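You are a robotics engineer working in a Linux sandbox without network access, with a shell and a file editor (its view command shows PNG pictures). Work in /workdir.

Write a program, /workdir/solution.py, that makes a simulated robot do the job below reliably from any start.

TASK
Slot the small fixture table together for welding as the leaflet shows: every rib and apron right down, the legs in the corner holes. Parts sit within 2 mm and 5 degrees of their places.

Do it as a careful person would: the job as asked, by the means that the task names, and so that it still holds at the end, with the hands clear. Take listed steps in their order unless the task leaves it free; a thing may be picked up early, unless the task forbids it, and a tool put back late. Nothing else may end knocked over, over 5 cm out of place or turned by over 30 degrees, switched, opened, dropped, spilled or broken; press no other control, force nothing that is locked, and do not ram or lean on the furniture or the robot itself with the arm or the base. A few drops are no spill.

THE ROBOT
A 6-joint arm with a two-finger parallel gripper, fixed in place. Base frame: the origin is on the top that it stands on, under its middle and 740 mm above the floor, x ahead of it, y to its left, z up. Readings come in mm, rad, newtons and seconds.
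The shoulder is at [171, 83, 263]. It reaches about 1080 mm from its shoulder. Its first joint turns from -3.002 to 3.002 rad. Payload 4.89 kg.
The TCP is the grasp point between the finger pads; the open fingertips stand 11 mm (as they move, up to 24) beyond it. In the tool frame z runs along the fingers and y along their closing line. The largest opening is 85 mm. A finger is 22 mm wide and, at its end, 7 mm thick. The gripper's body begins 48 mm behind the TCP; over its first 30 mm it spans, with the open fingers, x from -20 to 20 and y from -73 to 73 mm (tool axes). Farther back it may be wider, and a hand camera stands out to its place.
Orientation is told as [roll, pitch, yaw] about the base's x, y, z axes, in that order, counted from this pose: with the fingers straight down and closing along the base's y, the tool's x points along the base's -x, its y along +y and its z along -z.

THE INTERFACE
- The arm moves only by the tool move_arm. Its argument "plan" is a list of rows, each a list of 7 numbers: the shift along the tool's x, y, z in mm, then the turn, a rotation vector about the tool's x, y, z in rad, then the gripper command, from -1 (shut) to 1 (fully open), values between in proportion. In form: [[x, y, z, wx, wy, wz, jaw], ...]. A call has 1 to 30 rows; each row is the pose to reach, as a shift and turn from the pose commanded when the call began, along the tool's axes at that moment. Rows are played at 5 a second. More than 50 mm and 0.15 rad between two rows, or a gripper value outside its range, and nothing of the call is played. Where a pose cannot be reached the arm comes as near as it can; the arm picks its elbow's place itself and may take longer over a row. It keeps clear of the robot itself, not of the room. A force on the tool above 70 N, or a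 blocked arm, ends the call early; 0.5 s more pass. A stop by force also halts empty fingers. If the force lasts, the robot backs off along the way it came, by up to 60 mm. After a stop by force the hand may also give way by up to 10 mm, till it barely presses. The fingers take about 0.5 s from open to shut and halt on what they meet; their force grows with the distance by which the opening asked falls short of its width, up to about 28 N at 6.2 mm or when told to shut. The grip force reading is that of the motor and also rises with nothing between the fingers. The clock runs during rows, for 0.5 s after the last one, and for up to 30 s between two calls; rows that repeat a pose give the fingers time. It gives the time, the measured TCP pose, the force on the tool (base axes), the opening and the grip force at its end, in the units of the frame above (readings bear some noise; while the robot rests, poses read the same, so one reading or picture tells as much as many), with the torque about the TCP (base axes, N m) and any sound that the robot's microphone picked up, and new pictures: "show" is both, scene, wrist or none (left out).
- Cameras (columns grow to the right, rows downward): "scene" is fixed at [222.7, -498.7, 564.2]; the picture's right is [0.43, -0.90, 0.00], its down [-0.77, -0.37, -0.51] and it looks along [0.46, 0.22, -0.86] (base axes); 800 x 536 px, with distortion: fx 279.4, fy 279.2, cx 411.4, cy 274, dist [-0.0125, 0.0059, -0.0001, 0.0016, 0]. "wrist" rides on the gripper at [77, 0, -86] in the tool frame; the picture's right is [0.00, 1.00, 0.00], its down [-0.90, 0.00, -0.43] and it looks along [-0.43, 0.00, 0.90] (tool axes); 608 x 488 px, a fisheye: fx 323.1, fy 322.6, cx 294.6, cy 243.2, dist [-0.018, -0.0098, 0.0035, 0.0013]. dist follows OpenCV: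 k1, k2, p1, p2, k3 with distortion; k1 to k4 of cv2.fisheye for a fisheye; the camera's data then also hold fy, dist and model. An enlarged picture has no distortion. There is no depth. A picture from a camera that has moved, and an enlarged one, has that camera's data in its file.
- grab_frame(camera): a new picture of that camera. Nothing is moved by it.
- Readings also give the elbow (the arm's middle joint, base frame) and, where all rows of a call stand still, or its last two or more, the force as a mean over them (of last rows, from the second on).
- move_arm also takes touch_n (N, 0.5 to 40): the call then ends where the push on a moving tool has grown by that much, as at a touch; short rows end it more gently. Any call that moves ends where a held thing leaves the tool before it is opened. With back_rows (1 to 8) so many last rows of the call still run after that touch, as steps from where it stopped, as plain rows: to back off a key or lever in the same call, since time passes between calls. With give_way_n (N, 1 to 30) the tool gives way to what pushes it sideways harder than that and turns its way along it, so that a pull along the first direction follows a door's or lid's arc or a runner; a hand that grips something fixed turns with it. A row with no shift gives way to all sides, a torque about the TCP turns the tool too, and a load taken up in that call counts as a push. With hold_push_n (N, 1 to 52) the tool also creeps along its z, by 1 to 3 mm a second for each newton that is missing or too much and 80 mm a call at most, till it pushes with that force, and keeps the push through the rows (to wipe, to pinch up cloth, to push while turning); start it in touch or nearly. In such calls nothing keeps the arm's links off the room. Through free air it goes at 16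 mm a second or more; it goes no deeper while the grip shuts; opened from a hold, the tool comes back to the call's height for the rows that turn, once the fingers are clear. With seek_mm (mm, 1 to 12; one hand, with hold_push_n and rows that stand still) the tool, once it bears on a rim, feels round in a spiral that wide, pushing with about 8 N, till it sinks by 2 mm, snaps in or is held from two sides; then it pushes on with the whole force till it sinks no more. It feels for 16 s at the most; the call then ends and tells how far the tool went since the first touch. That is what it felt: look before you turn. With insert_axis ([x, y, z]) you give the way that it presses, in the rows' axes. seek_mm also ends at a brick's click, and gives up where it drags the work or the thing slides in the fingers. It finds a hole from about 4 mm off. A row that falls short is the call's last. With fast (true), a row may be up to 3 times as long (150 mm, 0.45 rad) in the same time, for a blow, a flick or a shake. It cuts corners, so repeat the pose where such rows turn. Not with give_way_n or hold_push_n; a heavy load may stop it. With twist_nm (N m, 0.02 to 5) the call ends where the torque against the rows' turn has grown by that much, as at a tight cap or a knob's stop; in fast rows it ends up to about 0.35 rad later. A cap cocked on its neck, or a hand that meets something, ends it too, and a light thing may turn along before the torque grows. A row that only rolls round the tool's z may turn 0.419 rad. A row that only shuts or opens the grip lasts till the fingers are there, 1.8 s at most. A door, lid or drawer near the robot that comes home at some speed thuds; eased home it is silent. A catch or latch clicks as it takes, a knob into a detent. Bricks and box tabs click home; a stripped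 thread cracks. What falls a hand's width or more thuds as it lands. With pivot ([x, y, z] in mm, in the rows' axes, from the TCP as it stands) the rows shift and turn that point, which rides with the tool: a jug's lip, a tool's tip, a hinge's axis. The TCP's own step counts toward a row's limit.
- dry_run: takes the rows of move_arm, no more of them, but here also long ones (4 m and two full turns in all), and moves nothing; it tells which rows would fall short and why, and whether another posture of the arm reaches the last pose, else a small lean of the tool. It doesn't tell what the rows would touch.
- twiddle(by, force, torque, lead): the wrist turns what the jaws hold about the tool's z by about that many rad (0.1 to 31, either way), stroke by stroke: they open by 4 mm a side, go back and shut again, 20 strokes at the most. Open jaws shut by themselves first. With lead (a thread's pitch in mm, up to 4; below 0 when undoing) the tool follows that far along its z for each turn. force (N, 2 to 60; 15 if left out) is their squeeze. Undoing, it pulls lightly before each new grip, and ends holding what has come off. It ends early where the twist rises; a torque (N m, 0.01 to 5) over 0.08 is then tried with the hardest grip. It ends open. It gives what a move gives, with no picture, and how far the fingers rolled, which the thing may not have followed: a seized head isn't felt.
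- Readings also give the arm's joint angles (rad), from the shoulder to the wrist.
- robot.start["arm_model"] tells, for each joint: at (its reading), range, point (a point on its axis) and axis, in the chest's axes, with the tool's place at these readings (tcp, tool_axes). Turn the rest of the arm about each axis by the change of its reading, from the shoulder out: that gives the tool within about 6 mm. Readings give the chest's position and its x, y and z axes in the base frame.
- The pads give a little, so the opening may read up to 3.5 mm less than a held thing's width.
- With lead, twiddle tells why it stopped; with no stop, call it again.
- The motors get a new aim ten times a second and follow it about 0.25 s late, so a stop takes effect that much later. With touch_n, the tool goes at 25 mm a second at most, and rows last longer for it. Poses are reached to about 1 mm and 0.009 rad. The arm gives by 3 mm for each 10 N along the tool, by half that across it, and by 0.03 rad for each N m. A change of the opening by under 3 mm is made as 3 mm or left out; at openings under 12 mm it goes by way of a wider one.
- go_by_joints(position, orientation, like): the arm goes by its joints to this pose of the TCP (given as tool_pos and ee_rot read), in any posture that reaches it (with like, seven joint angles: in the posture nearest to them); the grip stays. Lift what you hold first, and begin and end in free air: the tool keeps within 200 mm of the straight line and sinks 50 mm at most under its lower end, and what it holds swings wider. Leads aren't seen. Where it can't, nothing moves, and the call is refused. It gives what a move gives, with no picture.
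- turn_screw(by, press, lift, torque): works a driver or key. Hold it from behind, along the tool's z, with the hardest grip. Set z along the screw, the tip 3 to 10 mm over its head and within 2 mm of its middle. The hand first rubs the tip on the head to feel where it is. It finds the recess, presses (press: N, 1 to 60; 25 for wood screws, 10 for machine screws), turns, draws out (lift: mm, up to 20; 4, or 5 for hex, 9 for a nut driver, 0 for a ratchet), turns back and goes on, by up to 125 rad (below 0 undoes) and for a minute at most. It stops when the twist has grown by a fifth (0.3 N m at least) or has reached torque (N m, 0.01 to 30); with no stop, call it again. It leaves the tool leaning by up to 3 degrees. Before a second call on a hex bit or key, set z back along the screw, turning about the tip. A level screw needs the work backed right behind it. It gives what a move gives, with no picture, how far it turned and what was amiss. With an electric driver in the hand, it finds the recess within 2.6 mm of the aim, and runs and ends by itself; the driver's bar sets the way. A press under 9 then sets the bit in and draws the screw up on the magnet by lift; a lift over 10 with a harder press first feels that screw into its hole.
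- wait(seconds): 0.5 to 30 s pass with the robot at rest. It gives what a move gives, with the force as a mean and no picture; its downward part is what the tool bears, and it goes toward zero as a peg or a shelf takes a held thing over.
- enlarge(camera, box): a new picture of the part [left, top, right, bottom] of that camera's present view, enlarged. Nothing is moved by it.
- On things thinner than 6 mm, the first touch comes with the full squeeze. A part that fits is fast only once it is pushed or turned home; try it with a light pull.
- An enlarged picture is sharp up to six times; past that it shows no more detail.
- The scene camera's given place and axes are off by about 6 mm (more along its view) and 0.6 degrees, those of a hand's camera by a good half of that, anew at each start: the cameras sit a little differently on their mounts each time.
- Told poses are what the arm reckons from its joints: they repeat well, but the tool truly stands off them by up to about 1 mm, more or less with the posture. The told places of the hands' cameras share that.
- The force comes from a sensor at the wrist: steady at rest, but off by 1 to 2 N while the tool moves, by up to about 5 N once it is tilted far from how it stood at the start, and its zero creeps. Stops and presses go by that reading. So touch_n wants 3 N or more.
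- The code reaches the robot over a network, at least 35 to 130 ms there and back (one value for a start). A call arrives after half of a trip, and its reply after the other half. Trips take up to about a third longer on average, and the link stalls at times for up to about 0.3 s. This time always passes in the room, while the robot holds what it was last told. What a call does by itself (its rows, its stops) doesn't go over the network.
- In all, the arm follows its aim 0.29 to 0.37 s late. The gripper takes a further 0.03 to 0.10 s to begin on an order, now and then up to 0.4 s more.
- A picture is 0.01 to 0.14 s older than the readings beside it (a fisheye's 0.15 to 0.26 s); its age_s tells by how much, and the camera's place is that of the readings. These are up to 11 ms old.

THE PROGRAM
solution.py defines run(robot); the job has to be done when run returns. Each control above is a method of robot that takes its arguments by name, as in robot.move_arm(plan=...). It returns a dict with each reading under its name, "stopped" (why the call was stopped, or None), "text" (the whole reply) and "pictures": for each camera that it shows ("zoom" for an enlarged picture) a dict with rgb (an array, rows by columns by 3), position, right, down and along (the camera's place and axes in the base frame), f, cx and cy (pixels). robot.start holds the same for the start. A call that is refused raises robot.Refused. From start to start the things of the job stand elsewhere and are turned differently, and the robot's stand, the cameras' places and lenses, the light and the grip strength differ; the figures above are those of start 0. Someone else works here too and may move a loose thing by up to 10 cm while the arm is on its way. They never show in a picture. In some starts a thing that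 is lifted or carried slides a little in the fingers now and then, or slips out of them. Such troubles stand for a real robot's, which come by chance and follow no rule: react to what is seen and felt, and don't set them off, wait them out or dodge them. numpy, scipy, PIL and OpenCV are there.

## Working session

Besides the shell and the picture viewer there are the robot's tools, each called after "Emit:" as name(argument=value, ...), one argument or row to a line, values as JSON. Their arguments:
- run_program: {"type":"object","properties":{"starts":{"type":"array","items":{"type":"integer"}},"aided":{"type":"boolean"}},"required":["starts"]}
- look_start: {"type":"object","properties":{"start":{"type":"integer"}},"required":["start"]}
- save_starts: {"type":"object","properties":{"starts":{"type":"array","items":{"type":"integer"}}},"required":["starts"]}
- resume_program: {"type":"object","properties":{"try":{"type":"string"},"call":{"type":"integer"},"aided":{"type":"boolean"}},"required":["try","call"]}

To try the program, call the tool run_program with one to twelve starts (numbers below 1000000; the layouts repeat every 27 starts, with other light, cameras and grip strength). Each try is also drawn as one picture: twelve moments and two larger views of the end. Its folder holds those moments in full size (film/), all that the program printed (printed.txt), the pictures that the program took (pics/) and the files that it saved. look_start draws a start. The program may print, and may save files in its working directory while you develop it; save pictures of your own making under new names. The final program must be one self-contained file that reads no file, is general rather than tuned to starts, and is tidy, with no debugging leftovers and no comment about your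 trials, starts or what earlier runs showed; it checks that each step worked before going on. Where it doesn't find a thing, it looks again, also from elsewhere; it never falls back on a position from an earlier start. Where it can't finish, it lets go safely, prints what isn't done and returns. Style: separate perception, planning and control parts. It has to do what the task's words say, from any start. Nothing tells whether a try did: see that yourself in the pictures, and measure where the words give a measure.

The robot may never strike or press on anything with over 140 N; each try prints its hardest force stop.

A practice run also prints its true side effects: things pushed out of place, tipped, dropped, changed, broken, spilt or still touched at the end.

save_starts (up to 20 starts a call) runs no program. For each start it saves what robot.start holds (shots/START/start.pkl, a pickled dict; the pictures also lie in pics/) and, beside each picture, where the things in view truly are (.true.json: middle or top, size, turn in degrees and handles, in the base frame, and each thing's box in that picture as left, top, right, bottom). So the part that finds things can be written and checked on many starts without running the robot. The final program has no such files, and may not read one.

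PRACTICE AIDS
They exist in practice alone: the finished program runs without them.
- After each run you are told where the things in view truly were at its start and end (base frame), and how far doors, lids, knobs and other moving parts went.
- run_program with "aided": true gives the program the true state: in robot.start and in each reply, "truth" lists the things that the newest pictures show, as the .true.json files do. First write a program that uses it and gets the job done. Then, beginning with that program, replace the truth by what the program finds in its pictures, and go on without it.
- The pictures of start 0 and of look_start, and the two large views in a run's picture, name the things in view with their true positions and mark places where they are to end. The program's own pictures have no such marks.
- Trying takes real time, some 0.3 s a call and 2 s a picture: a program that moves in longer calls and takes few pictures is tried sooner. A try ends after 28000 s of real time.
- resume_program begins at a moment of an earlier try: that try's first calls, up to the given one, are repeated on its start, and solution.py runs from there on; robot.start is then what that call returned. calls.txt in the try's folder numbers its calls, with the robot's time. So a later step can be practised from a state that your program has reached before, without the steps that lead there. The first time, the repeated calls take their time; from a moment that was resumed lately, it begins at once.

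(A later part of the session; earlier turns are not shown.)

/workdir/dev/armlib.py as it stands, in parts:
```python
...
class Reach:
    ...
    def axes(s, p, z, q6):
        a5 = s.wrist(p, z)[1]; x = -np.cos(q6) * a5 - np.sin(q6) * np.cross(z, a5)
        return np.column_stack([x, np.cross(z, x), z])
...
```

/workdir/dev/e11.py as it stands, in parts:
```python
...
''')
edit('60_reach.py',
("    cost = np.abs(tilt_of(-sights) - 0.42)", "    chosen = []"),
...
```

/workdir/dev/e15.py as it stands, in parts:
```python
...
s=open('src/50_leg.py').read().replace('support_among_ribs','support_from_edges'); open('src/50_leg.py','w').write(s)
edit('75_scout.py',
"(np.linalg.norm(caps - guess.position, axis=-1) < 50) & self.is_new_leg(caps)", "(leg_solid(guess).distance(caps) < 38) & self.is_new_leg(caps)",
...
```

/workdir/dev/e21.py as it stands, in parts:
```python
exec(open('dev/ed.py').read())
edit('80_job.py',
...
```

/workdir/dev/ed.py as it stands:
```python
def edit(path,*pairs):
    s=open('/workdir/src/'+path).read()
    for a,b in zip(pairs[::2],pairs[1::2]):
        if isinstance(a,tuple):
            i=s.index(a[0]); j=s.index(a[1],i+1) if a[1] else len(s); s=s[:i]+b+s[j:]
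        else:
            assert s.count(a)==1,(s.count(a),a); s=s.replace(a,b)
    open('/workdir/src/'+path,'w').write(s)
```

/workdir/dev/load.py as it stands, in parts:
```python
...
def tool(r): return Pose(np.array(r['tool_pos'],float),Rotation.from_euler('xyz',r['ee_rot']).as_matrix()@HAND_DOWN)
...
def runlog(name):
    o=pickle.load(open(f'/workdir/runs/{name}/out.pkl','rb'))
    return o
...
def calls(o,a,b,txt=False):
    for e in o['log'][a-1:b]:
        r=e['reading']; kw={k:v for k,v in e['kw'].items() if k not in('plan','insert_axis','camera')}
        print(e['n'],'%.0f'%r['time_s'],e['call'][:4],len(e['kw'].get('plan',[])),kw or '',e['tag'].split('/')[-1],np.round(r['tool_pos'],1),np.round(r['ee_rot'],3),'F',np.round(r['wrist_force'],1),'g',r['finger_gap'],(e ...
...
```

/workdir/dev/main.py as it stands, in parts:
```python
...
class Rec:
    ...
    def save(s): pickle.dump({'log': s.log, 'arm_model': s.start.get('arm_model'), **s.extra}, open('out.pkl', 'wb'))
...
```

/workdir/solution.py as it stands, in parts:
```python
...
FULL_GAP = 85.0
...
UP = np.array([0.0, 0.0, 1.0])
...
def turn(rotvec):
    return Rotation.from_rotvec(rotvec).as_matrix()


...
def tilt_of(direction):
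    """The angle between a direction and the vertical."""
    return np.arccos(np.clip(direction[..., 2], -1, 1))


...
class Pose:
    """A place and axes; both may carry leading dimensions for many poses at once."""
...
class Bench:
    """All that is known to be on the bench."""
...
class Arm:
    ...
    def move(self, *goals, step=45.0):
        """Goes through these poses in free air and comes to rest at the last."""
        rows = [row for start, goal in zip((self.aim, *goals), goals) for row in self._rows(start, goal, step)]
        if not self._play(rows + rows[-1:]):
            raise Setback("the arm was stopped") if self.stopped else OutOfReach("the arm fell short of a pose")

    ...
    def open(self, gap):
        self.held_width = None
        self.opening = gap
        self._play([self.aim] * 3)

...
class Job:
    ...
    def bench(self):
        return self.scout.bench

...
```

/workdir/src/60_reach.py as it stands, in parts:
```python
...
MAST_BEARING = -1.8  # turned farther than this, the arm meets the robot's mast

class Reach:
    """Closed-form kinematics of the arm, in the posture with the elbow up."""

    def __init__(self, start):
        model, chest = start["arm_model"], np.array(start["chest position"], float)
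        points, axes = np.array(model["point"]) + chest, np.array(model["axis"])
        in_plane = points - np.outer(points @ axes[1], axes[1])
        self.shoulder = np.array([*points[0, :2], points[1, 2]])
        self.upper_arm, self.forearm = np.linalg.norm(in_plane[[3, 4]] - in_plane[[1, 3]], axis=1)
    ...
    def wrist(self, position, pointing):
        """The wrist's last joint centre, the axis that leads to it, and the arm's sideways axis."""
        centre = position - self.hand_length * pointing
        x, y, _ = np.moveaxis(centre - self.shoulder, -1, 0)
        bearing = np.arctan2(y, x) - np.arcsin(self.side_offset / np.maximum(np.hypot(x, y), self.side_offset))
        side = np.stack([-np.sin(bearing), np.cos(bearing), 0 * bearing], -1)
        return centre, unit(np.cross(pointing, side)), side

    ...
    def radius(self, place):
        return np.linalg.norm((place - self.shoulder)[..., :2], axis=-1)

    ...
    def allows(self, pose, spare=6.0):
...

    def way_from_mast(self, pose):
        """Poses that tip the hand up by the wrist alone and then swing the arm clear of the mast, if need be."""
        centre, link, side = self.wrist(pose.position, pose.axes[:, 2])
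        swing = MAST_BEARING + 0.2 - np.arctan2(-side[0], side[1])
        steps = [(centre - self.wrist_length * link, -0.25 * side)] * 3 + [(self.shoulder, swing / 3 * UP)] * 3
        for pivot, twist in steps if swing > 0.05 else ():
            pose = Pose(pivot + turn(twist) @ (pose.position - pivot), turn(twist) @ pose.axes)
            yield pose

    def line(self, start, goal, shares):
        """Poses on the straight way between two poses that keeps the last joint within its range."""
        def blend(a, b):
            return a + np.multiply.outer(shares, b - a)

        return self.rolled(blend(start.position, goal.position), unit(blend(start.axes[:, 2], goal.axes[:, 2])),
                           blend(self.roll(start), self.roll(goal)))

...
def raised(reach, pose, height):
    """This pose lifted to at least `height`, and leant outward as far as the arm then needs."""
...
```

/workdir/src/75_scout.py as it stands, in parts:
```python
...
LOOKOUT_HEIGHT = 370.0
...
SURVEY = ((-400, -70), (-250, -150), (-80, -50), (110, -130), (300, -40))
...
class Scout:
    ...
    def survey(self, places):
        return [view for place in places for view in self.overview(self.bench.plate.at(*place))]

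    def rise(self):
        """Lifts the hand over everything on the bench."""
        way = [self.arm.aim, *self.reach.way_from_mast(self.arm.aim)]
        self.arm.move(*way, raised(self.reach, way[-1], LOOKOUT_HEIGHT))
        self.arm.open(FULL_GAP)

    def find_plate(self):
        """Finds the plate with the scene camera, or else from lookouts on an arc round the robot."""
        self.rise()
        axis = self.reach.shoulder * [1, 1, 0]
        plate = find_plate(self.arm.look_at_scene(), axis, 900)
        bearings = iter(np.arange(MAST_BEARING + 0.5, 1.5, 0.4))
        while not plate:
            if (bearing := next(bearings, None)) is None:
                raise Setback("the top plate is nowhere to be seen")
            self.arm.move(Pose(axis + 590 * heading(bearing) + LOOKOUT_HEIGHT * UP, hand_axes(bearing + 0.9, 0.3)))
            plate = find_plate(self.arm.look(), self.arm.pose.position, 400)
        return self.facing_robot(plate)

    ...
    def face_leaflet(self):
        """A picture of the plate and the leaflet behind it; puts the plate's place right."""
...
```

```bash
cd /workdir && cat > dev/e22.py <<'EOF'
exec(open('dev/ed.py').read())
edit('60_reach.py',
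('    def way_from_mast(', '    def line('),
'''    def swung(self, pose, angle):
        """This pose, swung about the first joint's axis."""
        return pivoted(pose, self.shoulder, angle * UP)

    def way_from_mast(self, pose):
        """Poses that tip the hand up by the wrist alone and then swing the arm clear of the mast, if need be."""
        centre, link, side = self.wrist(pose.position, pose.axes[:, 2])
        swing, tip = MAST_BEARING + 0.2 - np.arctan2(-side[0], side[1]), 0.75 - tilt_of(-pose.axes[:, 2])
        shares = (0.25, 0.5, 0.75, 1) if swing > 0.05 else ()
        tipped = [pivoted(pose, centre - self.wrist_length * link, -share * tip * side) for share in shares]
        return tipped + [self.swung(tipped[-1], share * swing) for share in shares]

''',
'''class Reach:''', '''def pivoted(pose, pivot, twist):
    return Pose(pivot + turn(twist) @ (pose.position - pivot), turn(twist) @ pose.axes)


class Reach:''')
edit('75_scout.py',
('    def rise(', '    def find_plate('),
'''    def rise(self):
        """Lifts the hand over everything on the bench; an arm that stands hard by the mast first edges away."""
        arm = self.arm
        for _ in range(6):
            way = [arm.aim, *self.reach.way_from_mast(arm.aim)]
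            try:
                arm.move(*way, raised(self.reach, way[-1], LOOKOUT_HEIGHT))
                break
            except OutOfReach:
                arm.move(self.reach.swung(arm.aim, 0.04))
        arm.open(FULL_GAP)

''')
EOF
python dev/e22.py; cat > dev/only_start.py <<'EOF'

def run(robot):
    global REC
    REC = Rec(robot); job = Job(REC)
    try:
        job.scout.bench = Bench(job.scout.find_plate()); job.scout.face_leaflet(); job.scout.survey(SURVEY[:1])
        print(job.bench.plate.centre.round(), len(REC.log), max(np.linalg.norm(e['reading']['wrist_force']) for e in REC.log).round(1))
    except Exception: traceback.print_exc(limit=-2, file=sys.stdout)
    REC.save()
EOF
cat src/*.py dev/main.py dev/only_start.py > solution.py; python -c "
exec(open('dev/load.py').read())
o=runlog('024_start231'); calls(o,174,182); calls(o,396,404,0); print(o['log'][402]['text'][-520:-130]); calls(o,447,454)
" | cut -c1-170;  grep -E "plan_park|surest_leg|plan_seating" runs/024_start231/trace.txt | awk '$1>160' | cut -c1-170
```

```text
174 451 enla 0 {'box': [140, 90, 450, 370]} look_from [ 419.2 -550.4  185. ] [-0.002 -0.199  3.142] F [-0.1 -0.6  0.3] g 85.3   
175 454 move 9  look_from [ 268.9 -550.9  184.5] [ 0.001 -0.202  3.141] F [0.2 0.5 0.8] g 85.3   
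176 454 enla 0 {'box': [140, 90, 450, 370]} look_from [ 268.9 -550.9  184.5] [ 0.001 -0.202  3.141] F [0.2 0.5 0.8] g 85.3   
177 459 move 21  look_from [ 280.4 -486.8  184.6] [-0.004 -0.197 -1.575] F [-1.6  0.2  0. ] g 85.3   
178 459 enla 0 {'box': [140, 90, 450, 370]} look_from [ 280.4 -486.8  184.6] [-0.004 -0.197 -1.575] F [-1.6  0.2  0. ] g 85.3   
179 465 move 21  take_part [ 284.6 -280.1  102.8] [-0.005  0.061 -0.014] F [-0.1 -0.1  0.8] g 11.5   
180 466 move 2  reach_for [ 284.6 -280.1  102.8] [-0.005  0.061 -0.014] F [-0.3  0.   0.7] g 11.5   
181 469 move 14 {'touch_n': 5} reach_for [ 282.7 -280.5   68.8] [-0.005  0.061 -0.014] F [-0.5 -0.2  0.3] g 11.1 stopped in row 12: the force on the tool changed b  
182 472 move 14 {'touch_n': 15} let_go [ 284.4 -280.   113.3] [-0.005  0.061 -0.014] F [-0.2 -0.6  0.1] g 11.5   
396 1026 enla 0 {'box': [185, 130, 405, 350]} look_from [ 379.6 -919.   114.2] [0.004 0.899 2.878] F [-0.6  2.6 -0.9] g 85.3   
397 1037 move 5  take_leg [ 416.1 -924.3   60.5] [0.175 0.772 2.967] F [-2.1  2.9 -1. ] g 46.4   
398 1038 move 2  reach_for [ 416.  -924.3   60.4] [0.175 0.772 2.965] F [-1.6  3.  -1.3] g 46.4   
399 1040 move 2  reach_for [ 416.  -924.3   60.4] [0.175 0.772 2.965] F [-1.9  2.8 -1.4] g 46.4   
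400 1043 move 14 {'touch_n': 5} reach_for [ 445.  -936.7   29.2] [0.175 0.772 2.965] F [-2.9  2.6 -1.2] g 46.4   
401 1045 move 4  take_leg [ 444.9 -937.1   30.9] [0.178 0.771 2.969] F [-1.9  2.9  1.3] g 24.8   
402 1046 move 3  take_leg [ 445.3 -937.1   49. ] [0.175 0.77  2.965] F [-2.2  1.6 -4.3] g 24.8   
403 1053 move 30  bring_leg [ 428.5 -392.3   53.6] [-0.009  0.781  2.424] F [-3.4  2.3 -3.5] g 24.8   
404 1055 move 17 {'touch_n': 5} let_go [ 428.5 -392.3   53.6] [-0.009  0.781  2.424] F [-3.5  2.6 -3.4] g 24.8   
-392.3, 53.6]
ee_rot: [-0.009, 0.781, 2.424]
wrist_force: [-3.4, 2.3, -3.5]
torque: [-0.23, -0.36, 0.04]
finger_gap: 24.8
finger_force: 29.8
joint angles: [-1.239, 0.829, 0.0, 2.428, 3.962, 1.204, 2.752]
elbow: [169.2, -294.0, 550.0]
out of reach, approached as far as the arm can: row 30 (row 30: the arm would meet the robot's body; short by 6.0 mm and 0.0 rad)
joints allow a turn about 
447 1153 move 21  look_from [ 432.8 -377.7  141.9] [ 0.007 -0.052 -1.311] F [ 0.1 -0.1  0.8] g 85.3   
448 1153 enla 0 {'box': [185, 130, 405, 350]} look_from [ 432.8 -377.7  141.9] [ 0.007 -0.052 -1.311] F [ 0.1 -0.1  0.8] g 85.3   
449 1162 move 19  take_leg [ 492.4 -451.5   46.2] [ 0.004  1.054 -0.696] F [ 5.6 -2.2  2.6] g 38.0   
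450 1163 move 2  reach_for [ 492.4 -451.6   46.2] [ 0.004  1.054 -0.696] F [ 5.8 -2.   2.5] g 38.0   
451 1166 move 14 {'touch_n': 5} reach_for [ 462.3 -427.    23.9] [ 0.004  1.054 -0.696] F [ 5.1 -3.2  3.1] g 38.0   
452 1168 move 4  take_leg [ 462.3 -427.    23.8] [ 0.004  1.054 -0.696] F [ 5.5 -3.1  3.1] g 0.0   
453 1170 move 3  take_leg [ 462.3 -427.    23.8] [ 0.004  1.054 -0.696] F [ 5.  -3.4  2.8] g 38.0   
454 1174 move 14 {'touch_n': 15} let_go [ 492.7 -452.3   45.8] [ 0.004  1.054 -0.696] F [ 5.2 -3.1  2.5] g 38.0   
 178   459 plan_seating Move(cost 0.44 w4 P[ 280.5 -600.7   46. ]) [0.1s]
 203   526 plan_seating Move(cost 0.46 w4 P[ 280.5 -600.7   46. ]) [0.1s]
 221   575 plan_seating Move(cost 0.00 w4 P[ 280.4 -500.7   46. ]) [0.0s]
 241   626 plan_seating Move(cost 0.20 w4 P[ 280.5 -650.7   46. ]) [0.1s]
 261   681 plan_seating Move(cost 0.20 w4 P[ 280.4 -450.7   46. ]) [0.1s]
 285   757 surest_leg P[ 381.3 -742.6   81.9] -> P[ 381.3 -742.7   81.4] [0. 0. 1.] [1.1s]
 308   809 surest_leg P[ 464.  -751.3   81.6] -> P[ 464.2 -751.2   81.5] [0. 0. 1.] [1.2s]
 330   861 surest_leg P[ 493.1 -941.    12.9] -> P[ 492.9 -941.6   12.4] [ 1.    0.   -0.01] [1.1s]
 334   870 surest_leg P[ 496.6 -876.8   12. ] -> P[ 496.1 -876.7   12.1] [ 1.   -0.01 -0.  ] [1.1s]
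 338   878 surest_leg P[ 496.1 -876.7   12.1] -> P[ 496.1 -876.8   12.1] [ 1.   -0.01 -0.  ] [1.1s]
 342   889 surest_leg P[ 492.9 -941.6   12.4] -> P[ 492.8 -941.6   12.4] [ 1.  0. -0.] [1.2s]
 342   889 plan_parking (Grip(P[-21.1  -0.  -40. ] z[ 1.  0. -0.]), P[ 496.1 -876.8   12.1], P[ 462.6 -361.8   12.5]) [1.7s]
 360   936 surest_leg P[ 462.6 -361.8   12.5] -> P[ 461.9 -363.3   12.3] [ 0.75 -0.67 -0.01] [1.1s]
 366   951 surest_leg P[ 461.9 -363.3   12.3] -> P[ 462.  -363.3   12.2] [ 0.75 -0.67 -0.01] [1.1s]
 370   959 surest_leg P[ 462.  -363.3   12.2] -> P[ 462.  -363.4   12. ] [ 0.75 -0.67 -0.  ] [1.1s]
 392  1016 surest_leg P[ 492.8 -941.6   12.4] -> P[ 492.5 -941.4   12.7] [ 1.   -0.   -0.01] [1.3s]
 396  1026 surest_leg P[ 492.5 -941.4   12.7] -> P[ 492.9 -941.5   12.3] [ 1.    0.   -0.01] [1.4s]
 396  1026 plan_parking (Grip(P[ 17.1  -0.  -49.1] z[-0.71  0.    0.71]), P[ 491.1 -953.5   12.3], P[ 462.6 -361.8   12.5]) [6.6s]
 417  1085 surest_leg P[ 464.4 -428.3   12.5] -> P[ 464.7 -428.8   12.8] [ 0.76 -0.64  0.01] [1.1s]
 448  1153 surest_leg P[ 464.7 -428.8   12.8] -> P[ 464.9 -429.1   11.6] [ 0.77 -0.64 -0.01] [1.4s]
 465  1202 surest_leg P[ 404.6 -369.5   12.5] -> P[ 404.4 -368.9   12.9] [ 0.69 -0.73 -0.02] [1.3s]
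 495  1265 surest_leg P[ 404.4 -368.9   12.9] -> P[ 404.7 -369.9   11.6] [ 0.69 -0.72 -0.01] [1.1s]
```

Emit:
run_program(
  starts=[204,1008,1034,1099,1030,1006],
  aided=true,
)

```text
start 204: the program ran to its end; ended at 27 s after 10 calls; force stops 0; side effects: none; picture: runs/030_start204/film.png
truly, at the start (base frame, mm): long rib middle [304.0, -860.0, 27.0], turned 90.0 degrees; long apron middle [268.0, -860.0, 27.0], turned 90.0 degrees; long apron middle [232.0, -860.0, 27.0], turned 90.0 degrees; long rib middle [196.0, -860.0, 27.0], turned 90.0 degrees; cross rib middle [280.0, -332.0, 27.0], turned -180.0 degrees; end apron middle [280.0, -296.0, 27.0], turned -180.0 degrees; cross rib middle [280.0, -260.0, 27.0], turned -180.0 degrees; cross rib middle [280.0, -224.0, 27.0], turned -180.0 degrees; end apron middle [280.0, -188.0, 27.0], turned -180.0 degrees; table leg middle [453.0, -941.0, 12.0], turned -90.0 degrees; table leg middle [456.0, -876.0, 12.0], turned -90.0 degrees; table leg middle [464.0, -750.0, 41.0], turned -105.0 degrees; table leg middle [381.0, -742.0, 41.0], turned 125.0 degrees; fixture table leaflet middle [-55.0, -571.0, 133.0], turned 88.0 degrees
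truly, at the end (base frame, mm): long rib middle [304.0, -860.0, 27.0], turned 90.0 degrees; long apron middle [268.0, -860.0, 27.0], turned 90.0 degrees; long apron middle [232.0, -860.0, 27.0], turned 90.0 degrees; long rib middle [196.0, -860.0, 27.0], turned 90.0 degrees; cross rib middle [280.0, -332.0, 27.0], turned -180.0 degrees; end apron middle [280.0, -296.0, 27.0], turned -180.0 degrees; cross rib middle [280.0, -260.0, 27.0], turned -180.0 degrees; cross rib middle [280.0, -224.0, 27.0], turned -180.0 degrees; end apron middle [280.0, -188.0, 27.0], turned -180.0 degrees; table leg middle [453.0, -941.0, 12.0], turned -90.0 degrees; table leg middle [456.0, -876.0, 12.0], turned -90.0 degrees; table leg middle [464.0, -750.0, 41.0], turned -105.0 degrees; table leg middle [381.0, -742.0, 41.0], turned 125.0 degrees
[ 279. -553.    6.] 10 2.4

start 1008: the program ran to its end; ended at 22 s after 8 calls; force stops 0; side effects: none; picture: runs/030_start1008/film.png
truly, at the start (base frame, mm): long rib middle [354.0, -810.0, 27.0], turned 90.0 degrees; long apron middle [318.0, -810.0, 27.0], turned 90.0 degrees; long apron middle [282.0, -810.0, 27.0], turned 90.0 degrees; long rib middle [246.0, -810.0, 27.0], turned 90.0 degrees; cross rib middle [330.0, -282.0, 27.0], turned -180.0 degrees; end apron middle [330.0, -246.0, 27.0], turned -180.0 degrees; cross rib middle [330.0, -210.0, 27.0], turned -180.0 degrees; cross rib middle [330.0, -174.0, 27.0], turned -180.0 degrees; end apron middle [330.0, -138.0, 27.0], turned -180.0 degrees; table leg middle [464.0, -952.0, 12.0], turned 13.0 degrees; table leg middle [519.0, -875.0, 41.0], turned -167.0 degrees; table leg middle [516.0, -754.0, 41.0], turned 46.0 degrees; table leg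 middle [417.0, -667.0, 41.0], turned -129.0 degrees; fixture table leaflet middle [-12.0, -457.0, 133.0], turned 96.0 degrees
truly, at the end (base frame, mm): long rib middle [354.0, -810.0, 27.0], turned 90.0 degrees; long apron middle [318.0, -810.0, 27.0], turned 90.0 degrees; long apron middle [282.0, -810.0, 27.0], turned 90.0 degrees; long rib middle [246.0, -810.0, 27.0], turned 90.0 degrees; cross rib middle [330.0, -282.0, 27.0], turned -180.0 degrees; end apron middle [330.0, -246.0, 27.0], turned -180.0 degrees; cross rib middle [330.0, -210.0, 27.0], turned -180.0 degrees; cross rib middle [330.0, -174.0, 27.0], turned -180.0 degrees; end apron middle [330.0, -138.0, 27.0], turned -180.0 degrees; table leg middle [464.0, -952.0, 12.0], turned 13.0 degrees; table leg middle [519.0, -875.0, 41.0], turned -167.0 degrees; table leg middle [516.0, -754.0, 41.0], turned 46.0 degrees; table leg middle [417.0, -667.0, 41.0], turned -129.0 degrees
[ 331. -493.    6.] 8 2.1

start 1034: the program ran to its end; ended at 22 s after 8 calls; force stops 0; side effects: none; picture: runs/030_start1034/film.png
truly, at the start (base frame, mm): long rib middle [354.0, -810.0, 27.0], turned 90.0 degrees; long apron middle [318.0, -810.0, 27.0], turned 90.0 degrees; long apron middle [282.0, -810.0, 27.0], turned 90.0 degrees; long rib middle [246.0, -810.0, 27.0], turned 90.0 degrees; cross rib middle [330.0, -282.0, 27.0], turned -180.0 degrees; end apron middle [330.0, -246.0, 27.0], turned -180.0 degrees; cross rib middle [330.0, -210.0, 27.0], turned -180.0 degrees; cross rib middle [330.0, -174.0, 27.0], turned -180.0 degrees; end apron middle [330.0, -138.0, 27.0], turned -180.0 degrees; table leg middle [440.0, -885.0, 46.0], turned 90.0 degrees; table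 leg middle [504.0, -868.0, 41.0], turned -146.0 degrees; table leg middle [405.0, -775.0, 41.0], turned -145.0 degrees; table leg middle [462.0, -580.0, 41.0], turned 57.0 degrees; fixture table leaflet middle [20.0, -591.0, 133.0], turned 105.0 degrees
truly, at the end (base frame, mm): long rib middle [354.0, -810.0, 27.0], turned 90.0 degrees; long apron middle [318.0, -810.0, 27.0], turned 90.0 degrees; long apron middle [282.0, -810.0, 27.0], turned 90.0 degrees; long rib middle [246.0, -810.0, 27.0], turned 90.0 degrees; cross rib middle [330.0, -282.0, 27.0], turned -180.0 degrees; end apron middle [330.0, -246.0, 27.0], turned -180.0 degrees; cross rib middle [330.0, -210.0, 27.0], turned -180.0 degrees; cross rib middle [330.0, -174.0, 27.0], turned -180.0 degrees; end apron middle [330.0, -138.0, 27.0], turned -180.0 degrees; table leg middle [440.0, -885.0, 46.0], turned 90.0 degrees; table leg middle [504.0, -868.0, 41.0], turned -146.0 degrees; table leg middle [405.0, -775.0, 41.0], turned -145.0 degrees; table leg middle [462.0, -580.0, 41.0], turned 57.0 degrees
[ 331. -503.    6.] 8 1.3

start 1099: the program ran to its end; ended at 22 s after 8 calls; force stops 0; side effects: none; picture: runs/030_start1099/film.png
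truly, at the start (base frame, mm): long rib middle [304.0, -860.0, 27.0], turned 90.0 degrees; long apron middle [268.0, -860.0, 27.0], turned 90.0 degrees; long apron middle [232.0, -860.0, 27.0], turned 90.0 degrees; long rib middle [196.0, -860.0, 27.0], turned 90.0 degrees; cross rib middle [280.0, -332.0, 27.0], turned -180.0 degrees; end apron middle [280.0, -296.0, 27.0], turned -180.0 degrees; cross rib middle [280.0, -260.0, 27.0], turned -180.0 degrees; cross rib middle [280.0, -224.0, 27.0], turned -180.0 degrees; end apron middle [280.0, -188.0, 27.0], turned -180.0 degrees; table leg middle [480.0, -830.0, 41.0], turned 171.0 degrees; table leg middle [464.0, -770.0, 41.0], turned 97.0 degrees; table leg middle [390.0, -835.0, 46.0], turned 90.0 degrees; table leg middle [433.0, -702.0, 41.0], turned 96.0 degrees; fixture table leaflet middle [-43.0, -572.0, 133.0], turned 74.0 degrees
truly, at the end (base frame, mm): long rib middle [304.0, -860.0, 27.0], turned 90.0 degrees; long apron middle [268.0, -860.0, 27.0], turned 90.0 degrees; long apron middle [232.0, -860.0, 27.0], turned 90.0 degrees; long rib middle [196.0, -860.0, 27.0], turned 90.0 degrees; cross rib middle [280.0, -332.0, 27.0], turned -180.0 degrees; end apron middle [280.0, -296.0, 27.0], turned -180.0 degrees; cross rib middle [280.0, -260.0, 27.0], turned -180.0 degrees; cross rib middle [280.0, -224.0, 27.0], turned -180.0 degrees; end apron middle [280.0, -188.0, 27.0], turned -180.0 degrees; table leg middle [480.0, -830.0, 41.0], turned 171.0 degrees; table leg middle [464.0, -770.0, 41.0], turned 97.0 degrees; table leg middle [390.0, -835.0, 46.0], turned 90.0 degrees; table leg middle [433.0, -702.0, 41.0], turned 96.0 degrees
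[ 277. -547.    6.] 8 2.9

start 1030: the program ran to its end; ended at 24 s after 8 calls; force stops 0; side effects: none; picture: runs/030_start1030/film.png
truly, at the start (base frame, mm): long rib middle [354.0, -810.0, 27.0], turned 90.0 degrees; long apron middle [318.0, -810.0, 27.0], turned 90.0 degrees; long apron middle [282.0, -810.0, 27.0], turned 90.0 degrees; long rib middle [246.0, -810.0, 27.0], turned 90.0 degrees; cross rib middle [330.0, -282.0, 27.0], turned -180.0 degrees; end apron middle [330.0, -246.0, 27.0], turned -180.0 degrees; cross rib middle [330.0, -210.0, 27.0], turned -180.0 degrees; cross rib middle [330.0, -174.0, 27.0], turned -180.0 degrees; end apron middle [330.0, -138.0, 27.0], turned -180.0 degrees; table leg middle [411.0, -949.0, 41.0], turned 96.0 degrees; table leg middle [490.0, -951.0, 41.0], turned 23.0 degrees; table leg middle [408.0, -838.0, 41.0], turned 21.0 degrees; table leg middle [466.0, -672.0, 41.0], turned 153.0 degrees; fixture table leaflet middle [41.0, -507.0, 133.0], turned 86.0 degrees
truly, at the end (base frame, mm): long rib middle [354.0, -810.0, 27.0], turned 90.0 degrees; long apron middle [318.0, -810.0, 27.0], turned 90.0 degrees; long apron middle [282.0, -810.0, 27.0], turned 90.0 degrees; long rib middle [246.0, -810.0, 27.0], turned 90.0 degrees; cross rib middle [330.0, -282.0, 27.0], turned -180.0 degrees; end apron middle [330.0, -246.0, 27.0], turned -180.0 degrees; cross rib middle [330.0, -210.0, 27.0], turned -180.0 degrees; cross rib middle [330.0, -174.0, 27.0], turned -180.0 degrees; end apron middle [330.0, -138.0, 27.0], turned -180.0 degrees; table leg middle [411.0, -949.0, 41.0], turned 96.0 degrees; table leg middle [490.0, -951.0, 41.0], turned 23.0 degrees; table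 leg middle [408.0, -838.0, 41.0], turned 21.0 degrees; table leg middle [466.0, -672.0, 41.0], turned 153.0 degrees
[ 329. -507.    6.] 8 1.7

start 1006: the program ran to its end; ended at 23 s after 10 calls; force stops 0; side effects: none; picture: runs/030_start1006/film.png
truly, at the start (base frame, mm): long rib middle [354.0, -760.0, 27.0], turned 90.0 degrees; long apron middle [318.0, -760.0, 27.0], turned 90.0 degrees; long apron middle [282.0, -760.0, 27.0], turned 90.0 degrees; long rib middle [246.0, -760.0, 27.0], turned 90.0 degrees; cross rib middle [330.0, -232.0, 27.0], turned -180.0 degrees; end apron middle [330.0, -196.0, 27.0], turned -180.0 degrees; cross rib middle [330.0, -160.0, 27.0], turned -180.0 degrees; cross rib middle [330.0, -124.0, 27.0], turned -180.0 degrees; end apron middle [330.0, -88.0, 27.0], turned -180.0 degrees; table leg middle [497.0, -924.0, 41.0], turned -78.0 degrees; table leg middle [509.0, -836.0, 41.0], turned -144.0 degrees; table leg middle [512.0, -698.0, 41.0], turned -138.0 degrees; table leg middle [468.0, -522.0, 41.0], turned -26.0 degrees; fixture table leaflet middle [12.0, -508.0, 133.0], turned 94.0 degrees
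truly, at the end (base frame, mm): long rib middle [354.0, -760.0, 27.0], turned 90.0 degrees; long apron middle [318.0, -760.0, 27.0], turned 90.0 degrees; long apron middle [282.0, -760.0, 27.0], turned 90.0 degrees; long rib middle [246.0, -760.0, 27.0], turned 90.0 degrees; cross rib middle [330.0, -232.0, 27.0], turned -180.0 degrees; end apron middle [330.0, -196.0, 27.0], turned -180.0 degrees; cross rib middle [330.0, -160.0, 27.0], turned -180.0 degrees; cross rib middle [330.0, -124.0, 27.0], turned -180.0 degrees; end apron middle [330.0, -88.0, 27.0], turned -180.0 degrees; table leg middle [497.0, -924.0, 41.0], turned -78.0 degrees; table leg middle [509.0, -836.0, 41.0], turned -144.0 degrees; table leg middle [512.0, -698.0, 41.0], turned -138.0 degrees; table leg middle [468.0, -522.0, 41.0], turned -26.0 degrees
[ 333. -451.    6.] 10 3.1
```

```bash
cd /workdir && cat > dev/t59.py <<'EOF'
exec(open('dev/load.py').read())
o=runlog('024_start231')
for e in o['log'][445:460]:
    print(e['n'],e['call'],[(t['centre'],t['yaw']) for t in e.get('truth') or [] if 'leg' in t['name'] and t['centre'][2]<20])
R=Reach(pickle.load(open('shots/0/start.pkl','rb')))
import re
for nm in sorted(glob.glob('runs/0[012]*')):
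    if not os.path.exists(nm+'/out.pkl'): continue
    o=runlog(nm[5:])
    for e in o['log']:
        if e['call']=='move_arm' and 'out of reach' in e.get('text','') and 'reading' in e and 'rise' not in e.get('tag',''):
            H=tool(e['reading']); c,l,s=R.wrist(H.position,H.axes[:,2]); sec=c-100*l; fir=sec-134*s
            print(nm[5:],e['n'],e['tag'].split('/')[-1],re.search(r'\(row \d+: (.*?);',e['text']).group(1)[-22:],H.position.round(),'c',R.radius(c).round(),c[2].round(),'2nd',R.radius(sec).round(),sec[2].round(),'1st',R.radius(fir).round(),fir.round(),np.round(e['reading']['joint angles'],2)[[0,1,3,4,5]],R.allows(H,1))
EOF
python dev/t59.py 2>&1 | cut -c1-200 | tail -50
```

```text
446 enlarge [([434.0, -402.0, 13.0], -130.0)]
447 move_arm [([434.0, -402.0, 13.0], -130.0)]
448 enlarge [([434.0, -402.0, 13.0], -130.0)]
449 move_arm [([377.0, -339.0, 13.0], -136.0)]
450 move_arm [([377.0, -339.0, 13.0], -136.0)]
451 move_arm [([377.0, -339.0, 13.0], -136.0)]
452 move_arm [([377.0, -339.0, 13.0], -136.0)]
453 move_arm [([377.0, -339.0, 13.0], -136.0)]
454 move_arm [([377.0, -339.0, 13.0], -136.0)]
455 move_arm [([377.0, -339.0, 13.0], -136.0)]
456 move_arm [([377.0, -339.0, 13.0], -136.0)]
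457 enlarge [([377.0, -339.0, 13.0], -136.0)]
458 move_arm [([377.0, -339.0, 13.0], -136.0)]
459 enlarge [([377.0, -339.0, 13.0], -136.0)]
460 move_arm [([377.0, -339.0, 13.0], -136.0)]
Traceback (most recent call last):
  File "/workdir/dev/t59.py", line 10, in <module>
    for e in o['log']:
             ~^^^^^^^
KeyError: 'log'
```

```bash
cd /workdir && sed -i "s/    for e in o\['log'\]:/    for e in o.get('log',[]):/; 2,4d" dev/t59.py && python dev/t59.py 2>&1 | cut -c1-200 | awk '{k=$1 $3} c[k]++<2' | tail -50
```

```text
010_start32 218  (1 is at the shoulder) [ 433. -585.  106.] c 885.0 247.0 2nd 825.0 327.0 1st 814.0 [ 427. -727.  327.] [-1.1   1.48  0.03  0.59  1.84] False
010_start32 220  (1 is at the shoulder) [ 431. -584.  138.] c 883.0 281.0 2nd 822.0 360.0 1st 811.0 [ 425. -725.  360.] [-1.1   1.44  0.04  0.56  1.84] False
012_start30 614 look_from  meet the robot's body [ 220. -159.  196.] c 195.0 436.0 2nd 140.0 430.0 1st 42.0 [ 59. -42. 430.] [-1.59 -0.93  2.73  1.86  1.45] False
012_start30 615 let_go  meet the robot's body [ 220. -159.  198.] c 195.0 437.0 2nd 140.0 431.0 1st 42.0 [ 59. -42. 431.] [-1.59 -0.93  2.72  1.85  1.45] False
012_start30 623 look_from  meet the robot's body [ 236. -102.  202.] c 200.0 443.0 2nd 142.0 439.0 1st 49.0 [ 78. -45. 439.] [-1.2  -0.9   2.7   1.84  1.6 ] False
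012_start30 638 let_go  meet the robot's body [264.  -2. 203.] c 207.0 445.0 2nd 146.0 444.0 1st 58.0 [106. -36. 444.] [-0.67 -0.86  2.68  1.84  1.61] False
012_start30 659 finish  meet the robot's body [242.  97. 204.] c 209.0 446.0 2nd 147.0 445.0 1st 61.0 [120. -10. 445.] [-0.17 -0.84  2.67  1.84  1.6 ] False
014_start29 15 find_plate  meet the robot's body [264. 271. 370.] c 367.0 608.0 2nd 277.0 615.0 1st 242.0 [254. 145. 615.] [ 0.64 -0.35  2.04  1.62  1.74] True
014_start29 16 let_go  meet the robot's body [264. 271. 373.] c 367.0 611.0 2nd 277.0 618.0 1st 242.0 [254. 145. 618.] [ 0.64 -0.35  2.04  1.61  1.74] True
014_start29 30 find_plate  meet the robot's body [265. 270. 370.] c 366.0 609.0 2nd 276.0 615.0 1st 241.0 [253. 144. 615.] [ 0.64 -0.36  2.05  1.63  1.74] True
014_start29 31 let_go  meet the robot's body [265. 272. 380.] c 368.0 618.0 2nd 278.0 625.0 1st 243.0 [255. 146. 625.] [ 0.64 -0.35  2.02  1.6   1.74] True
014_start31 1 find_plate  meet the robot's body [-218. -745.  238.] c 795.0 480.0 2nd 696.0 480.0 1st 683.0 [-283. -591.  480.] [-2.1   0.78  1.    1.79  1.57] False
014_start31 2 let_go  meet the robot's body [-218. -745.  238.] c 795.0 480.0 2nd 696.0 480.0 1st 683.0 [-283. -591.  480.] [-2.1   0.78  1.    1.79  1.57] False
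014_start31 3 find_plate  meet the robot's body [-218. -745.  238.] c 795.0 480.0 2nd 696.0 480.0 1st 683.0 [-283. -591.  480.] [-2.1   0.78  1.    1.79  1.57] False
014_start31 4 let_go  meet the robot's body [-218. -745.  238.] c 795.0 480.0 2nd 696.0 480.0 1st 683.0 [-283. -591.  480.] [-2.1   0.78  1.    1.79  1.57] False
014_start31 5 finish  meet the robot's body [-218. -745.  238.] c 795.0 480.0 2nd 696.0 480.0 1st 683.0 [-283. -591.  480.] [-2.1   0.78  1.    1.79  1.57] False
014_start35 5 find_plate  meet the robot's body [  81. -418.  370.] c 416.0 612.0 2nd 323.0 612.0 1st 294.0 [ -25. -281.  612.] [-1.86 -0.22  1.96  1.74  1.54] False
014_start35 6 let_go  meet the robot's body [  81. -419.  373.] c 416.0 615.0 2nd 323.0 615.0 1st 294.0 [ -25. -282.  615.] [-1.86 -0.22  1.95  1.73  1.54] False
014_start35 9 find_plate  meet the robot's body [  81. -419.  373.] c 416.0 615.0 2nd 323.0 615.0 1st 294.0 [ -25. -282.  615.] [-1.86 -0.22  1.95  1.73  1.54] False
014_start35 10 let_go  meet the robot's body [  81. -419.  373.] c 416.0 615.0 2nd 323.0 615.0 1st 294.0 [ -25. -282.  615.] [-1.86 -0.22  1.95  1.73  1.54] False
014_start39 15 find_plate  meet the robot's body [266. 251. 370.] c 351.0 609.0 2nd 262.0 615.0 1st 225.0 [247. 125. 615.] [ 0.59 -0.4   2.07  1.61  1.74] True
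014_start39 16 let_go  meet the robot's body [266. 252. 378.] c 352.0 617.0 2nd 263.0 623.0 1st 226.0 [248. 126. 623.] [ 0.59 -0.4   2.05  1.59  1.73] True
014_start39 30 find_plate  meet the robot's body [264. 252. 370.] c 351.0 608.0 2nd 262.0 615.0 1st 225.0 [248. 124. 615.] [ 0.58 -0.4   2.07  1.61  1.72] True
014_start39 31 let_go  meet the robot's body [265. 252. 373.] c 352.0 612.0 2nd 262.0 619.0 1st 226.0 [249. 124. 619.] [ 0.58 -0.4   2.06  1.6   1.72] True
014_start40 14 find_plate  meet the robot's body [264. 247. 369.] c 346.0 608.0 2nd 257.0 614.0 1st 219.0 [244. 120. 614.] [ 0.58 -0.41  2.08  1.61  1.73] True
014_start40 15 let_go  meet the robot's body [265. 248. 377.] c 348.0 616.0 2nd 259.0 622.0 1st 221.0 [245. 121. 622.] [ 0.58 -0.41  2.06  1.59  1.73] True
014_start40 29 find_plate  meet the robot's body [263. 246. 370.] c 347.0 609.0 2nd 258.0 615.0 1st 220.0 [244. 120. 615.] [ 0.58 -0.41  2.08  1.6   1.73] True
014_start40 30 let_go  meet the robot's body [264. 247. 375.] c 347.0 613.0 2nd 258.0 620.0 1st 221.0 [245. 120. 620.] [ 0.58 -0.41  2.07  1.59  1.73] True
Traceback (most recent call last):
  File "/workdir/dev/t59.py", line 7, in <module>
    for e in o.get('log',[]):
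             ^^^^^
AttributeError: 'list' object has no attribute 'get'
```

```bash
cd /workdir && sed -i "s/if not os.path.exists(nm+'\/out.pkl'): continue/if not os.path.exists(nm+'\/out.pkl') or nm<'runs\/016': continue/" dev/t59.py && python dev/t59.py 2>&1 | cut -c1-200 | awk '{k=$1 $3} c[k]++<2' | tail -30
```

```text
016_start31 9 let_go  meet the robot's body [-209. -741.  221.] c 788.0 463.0 2nd 690.0 462.0 1st 676.0 [-275. -587.  462.] [-2.09  0.78  1.06  1.84  1.57] False
016_start31 18 let_go  meet the robot's body [-209. -741.  221.] c 788.0 463.0 2nd 690.0 463.0 1st 676.0 [-275. -587.  463.] [-2.09  0.78  1.06  1.84  1.57] False
016_start31 19 finish  meet the robot's body [-209. -741.  221.] c 788.0 463.0 2nd 690.0 462.0 1st 676.0 [-275. -587.  462.] [-2.09  0.78  1.06  1.84  1.57] False
017_start31 507 look_from  meet the robot's body [198. -21. 218.] c 309.0 374.0 2nd 253.0 450.0 1st 214.0 [ 182. -176.  450.] [-0.96 -0.26  2.44  1.31  1.71] False
017_start34 1137 let_go  meet the robot's body [ 202. -225.  221.] c 180.0 438.0 2nd 135.0 442.0 1st 20.0 [ 49. -16. 442.] [-2.14 -1.06  2.7   1.61  1.11] False
017_start34 1138 look_from  meet the robot's body [ 202. -225.  221.] c 180.0 438.0 2nd 135.0 442.0 1st 20.0 [ 49. -17. 442.] [-2.14 -1.06  2.7   1.61  1.11] False
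017_start34 1139 let_go  meet the robot's body [ 202. -225.  221.] c 180.0 438.0 2nd 135.0 442.0 1st 20.0 [ 49. -17. 442.] [-2.14 -1.06  2.7   1.61  1.11] False
017_start34 1140 look_from  meet the robot's body [ 202. -225.  221.] c 180.0 438.0 2nd 135.0 442.0 1st 20.0 [ 49. -17. 442.] [-2.14 -1.06  2.7   1.61  1.11] False
017_start34 1144 finish  meet the robot's body [ 202. -225.  221.] c 180.0 438.0 2nd 135.0 442.0 1st 20.0 [ 49. -17. 442.] [-2.14 -1.06  2.7   1.61  1.11] False
020_start119 829 look_from  meet the robot's body [190. 247. 191.] c 287.0 433.0 2nd 204.0 437.0 1st 154.0 [190.  83. 437.] [ 0.57 -0.42  2.57  2.1   1.56] True
020_start119 830 let_go  meet the robot's body [190. 247. 191.] c 287.0 433.0 2nd 204.0 438.0 1st 154.0 [190.  83. 438.] [ 0.57 -0.42  2.57  2.1   1.55] True
020_start119 936 look_from  meet the robot's body [212. 256. 212.] c 309.0 454.0 2nd 223.0 458.0 1st 179.0 [208. 101. 458.] [ 0.6  -0.38  2.49  2.07  1.61] True
020_start119 937 let_go  meet the robot's body [212. 256. 214.] c 309.0 455.0 2nd 224.0 459.0 1st 179.0 [208. 101. 459.] [ 0.6  -0.38  2.48  2.06  1.61] True
024_start231 403 bring_leg  meet the robot's body [ 428. -392.   54.] c 369.0 225.0 2nd 300.0 161.0 1st 268.0 [ 147. -254.  161.] [-1.24  0.83  2.43  3.96  1.2 ] True
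024_start231 404 let_go  meet the robot's body [ 428. -392.   54.] c 369.0 225.0 2nd 300.0 161.0 1st 268.0 [ 147. -254.  161.] [-1.24  0.83  2.43  3.96  1.2 ] True
```

```bash
cd /workdir && cat > dev/t60.py <<'EOF'
exec(open('dev/load.py').read())
R=Reach(pickle.load(open('shots/0/start.pkl','rb'))); A=[]; Q=[]
for nm in sorted(glob.glob('runs/0[012]*')):
    if not os.path.exists(nm+'/out.pkl') or nm<'runs/016': continue
    o=runlog(nm[5:])
    for e in o['log']:
        if e['call']=='move_arm':
            H=tool(e['reading']); c,l,s=R.wrist(H.position,H.axes[:,2]); fir=c-100*l-134*s
            A.append([*fir,R.radius(fir)]); Q.append(e['reading']['joint angles'])
A=np.array(A); Q=np.array(Q); np.save('dev/firsts.npy',np.c_[A,Q]); k=(A[:,3]<400)&(A[:,2]<240)
U,i=np.unique((A[k][:,:3]/25).round(),axis=0,return_index=True); print(np.c_[A[k][i].round(),Q[k][i][:,[0,1,3,4,5]].round(2)])
print(np.percentile(Q[:,4],[0,0.1,1,50,99,99.9,100]))
EOF
python dev/t60.py
```

```text
[[  75.   -264.    240.    265.     -1.52    0.53    2.48    3.54    1.53]
 [  68.   -256.    235.    256.     -1.54    0.55    2.5     3.58    1.5 ]
 [  74.   -215.    238.    215.     -1.51    0.53    2.61    3.66    1.54]
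 [ 102.   -275.    233.    278.     -1.42    0.56    2.45    3.53    1.71]
 [ 120.   -374.    236.    379.     -1.41    0.63    2.18    3.34    1.59]
 [ 113.   -378.    239.    381.     -1.43    0.62    2.17    3.32    1.56]
 [ 115.   -336.    238.    340.     -1.41    0.59    2.28    3.4     1.58]
 [ 124.   -224.    194.    234.     -1.29    0.72    2.54    3.95    1.17]
 [ 117.   -235.    237.    242.     -1.34    0.53    2.54    3.6     1.64]
 [ 117.   -236.    238.    243.     -1.34    0.53    2.54    3.6     1.64]
 [ 144.   -299.    238.    311.     -1.3     0.56    2.36    3.46    1.58]
 [ 142.   -284.    216.    296.     -1.29    0.63    2.4     3.57    2.33]
 [ 147.   -254.    161.    268.     -1.24    0.83    2.43    3.96    1.2 ]
 [ 183.   -375.    184.    395.     -1.25    0.78    2.11    3.68    1.61]
 [ 183.   -375.    233.    394.     -1.25    0.65    2.13    3.57    1.61]
 [ 178.   -344.    209.    364.     -1.24    0.69    2.21    3.69    1.63]
 [ 172.   -271.    239.    294.     -1.18    0.55    2.41    3.48    1.57]
 [ 181.   -166.    186.    205.     -0.94    0.78    2.6     4.13    1.82]
 [ 181.   -166.    231.    205.     -0.94    0.56    2.63    3.94    1.83]
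 [ 183.   -170.    240.    210.     -0.94    0.52    2.62    3.89    1.82]
 [ 178.   -144.    211.    186.     -0.88    0.68    2.67    4.08    1.88]
 [ 173.   -141.    218.    181.     -0.9     0.64    2.69    4.07    1.85]
 [ 210.   -255.    221.    296.     -1.04    0.61    2.4     3.49    1.39]
 [ 204.   -209.    203.    254.     -0.97    0.67    2.5     3.66    1.39]
 [ 195.   -200.    232.    241.     -0.98    0.56    2.54    3.59    1.39]
 [ 218.   -260.    220.    304.     -1.03    0.62    2.38    3.47    1.41]
 [ 214.   -216.    203.    265.     -0.95    0.68    2.47    3.64    1.4 ]
 [ 214.   -216.    214.    266.     -0.95    0.64    2.47    3.6     1.4 ]
 [ 260.   -204.    178.    286.     -0.79    0.76    2.4     3.88    1.89]
 [ 251.   -179.    211.    262.     -0.75    0.64    2.48    3.83    1.91]
 [ 275.   -232.    184.    317.     -0.82    0.74    2.32    3.12    2.62]
 [ 293.   -230.    148.    328.     -0.78    0.86    2.27    3.69    2.14]
 [ 293.   -230.    168.    327.     -0.78    0.8     2.28    3.65    2.14]
 [ 292.   -215.    208.    316.     -0.75    0.67    2.34    3.49    2.11]
 [ 305.   -220.    222.    329.     -0.73    0.63    2.31    2.84    2.62]
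 [ 298.   -208.    183.    316.     -0.72    0.75    2.33    3.61    2.18]
 [ 297.   -206.    203.    314.     -0.72    0.68    2.34    3.55    2.18]
 [ 339.   -285.    222.    399.     -0.8     0.69    2.12    2.97    2.1 ]]
[0.176  0.3934 1.1149 2.218  3.1312 3.7759 4.136 ]
```

```bash
cd /workdir && ls runs/022_start231/pics | wc -l; ls runs/022_start231/pics | sed -n 100,104p; awk '{d=$2-p; p=$2; printf "%s:%s%.0f ", $1, substr($4,1,1), d}' runs/022_start231/calls.txt | cut -c900-2300
```

```text
342
202_zoom.png
204_zoom.json
204_zoom.png
206_zoom.json
206_zoom.png
:m8 145:m3 146:e0 147:m1 148:m1 149:m6 150:m2 151:m2 152:m2 153:m2 154:m4 155:m7 156:m3 157:m2 158:g0 159:m5 160:e0 161:m5 162:e0 163:m5 164:e0 165:m8 166:e0 167:m5 168:e0 169:m6 170:e0 171:m7 172:e0 173:m2 174:e0 175:m2 176:e0 177:m3 178:e0 179:m5 180:e0 181:m6 182:e0 183:m1 184:m6 185:m2 186:m2 187:m4 188:e0 189:m2 190:m1 191:m4 192:m9 193:m6 194:m2 195:m2 196:m5 197:m2 198:e0 199:m6 200:g0 201:m7 202:m3 203:e0 204:m4 205:m1 206:m4 207:m3 208:m2 209:m2 210:m6 211:m5 212:m2 213:m2 214:m5 215:m2 216:g0 217:m5 218:e0 219:m5 220:e0 221:m5 222:e0 223:m11 224:m1 225:m1 226:m2 227:m2 228:m2 229:m4 230:m7 231:m5 232:m2 233:g0 234:m5 235:e0 236:m5 237:e0 238:m5 239:e0 240:m7 241:e0 242:m4 243:e0 244:m5 245:e0 246:m9 247:e0 248:m2 249:e0 250:m2 251:e0 252:m3 253:e0 254:m5 255:e0 256:m2 257:e0 258:m6 259:e0 260:m6 261:m1 262:m3 263:m2 264:m1 265:m2 266:m2 267:m2 268:m5 269:m2 270:m2 271:m6 272:m2 273:g0 274:m5 275:e0 276:m5 277:e0 278:m5 279:e0 280:m11 281:m1 282:m1 283:m2 284:m2 285:m2 286:m7 287:m3 288:e0 289:m3 290:m2 291:m4 292:m7 293:m3 294:m2 295:g0 296:m4 297:e0 298:m4 299:e0 300:m5 301:e0 302:m9 303:e0 304:m2 305:e0 306:m2 307:e0 308:m3 309:e0 310:m5 311:e0 312:m2 313:e0 314:m6 315:m1 316:m1 317:m4 318:m2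 319:m2 320:m2 321:e0 322:m2 323:m6 324:m2 325:m2 326:m5 327:m2 328:e0 329:m6 330:g0 331:m4 332:e0 333:m2 334:e0 335:m2 336:e0 337:m3 338:e0 339:m5 340:e0 341:m2 342:e0 343:m2 34
```

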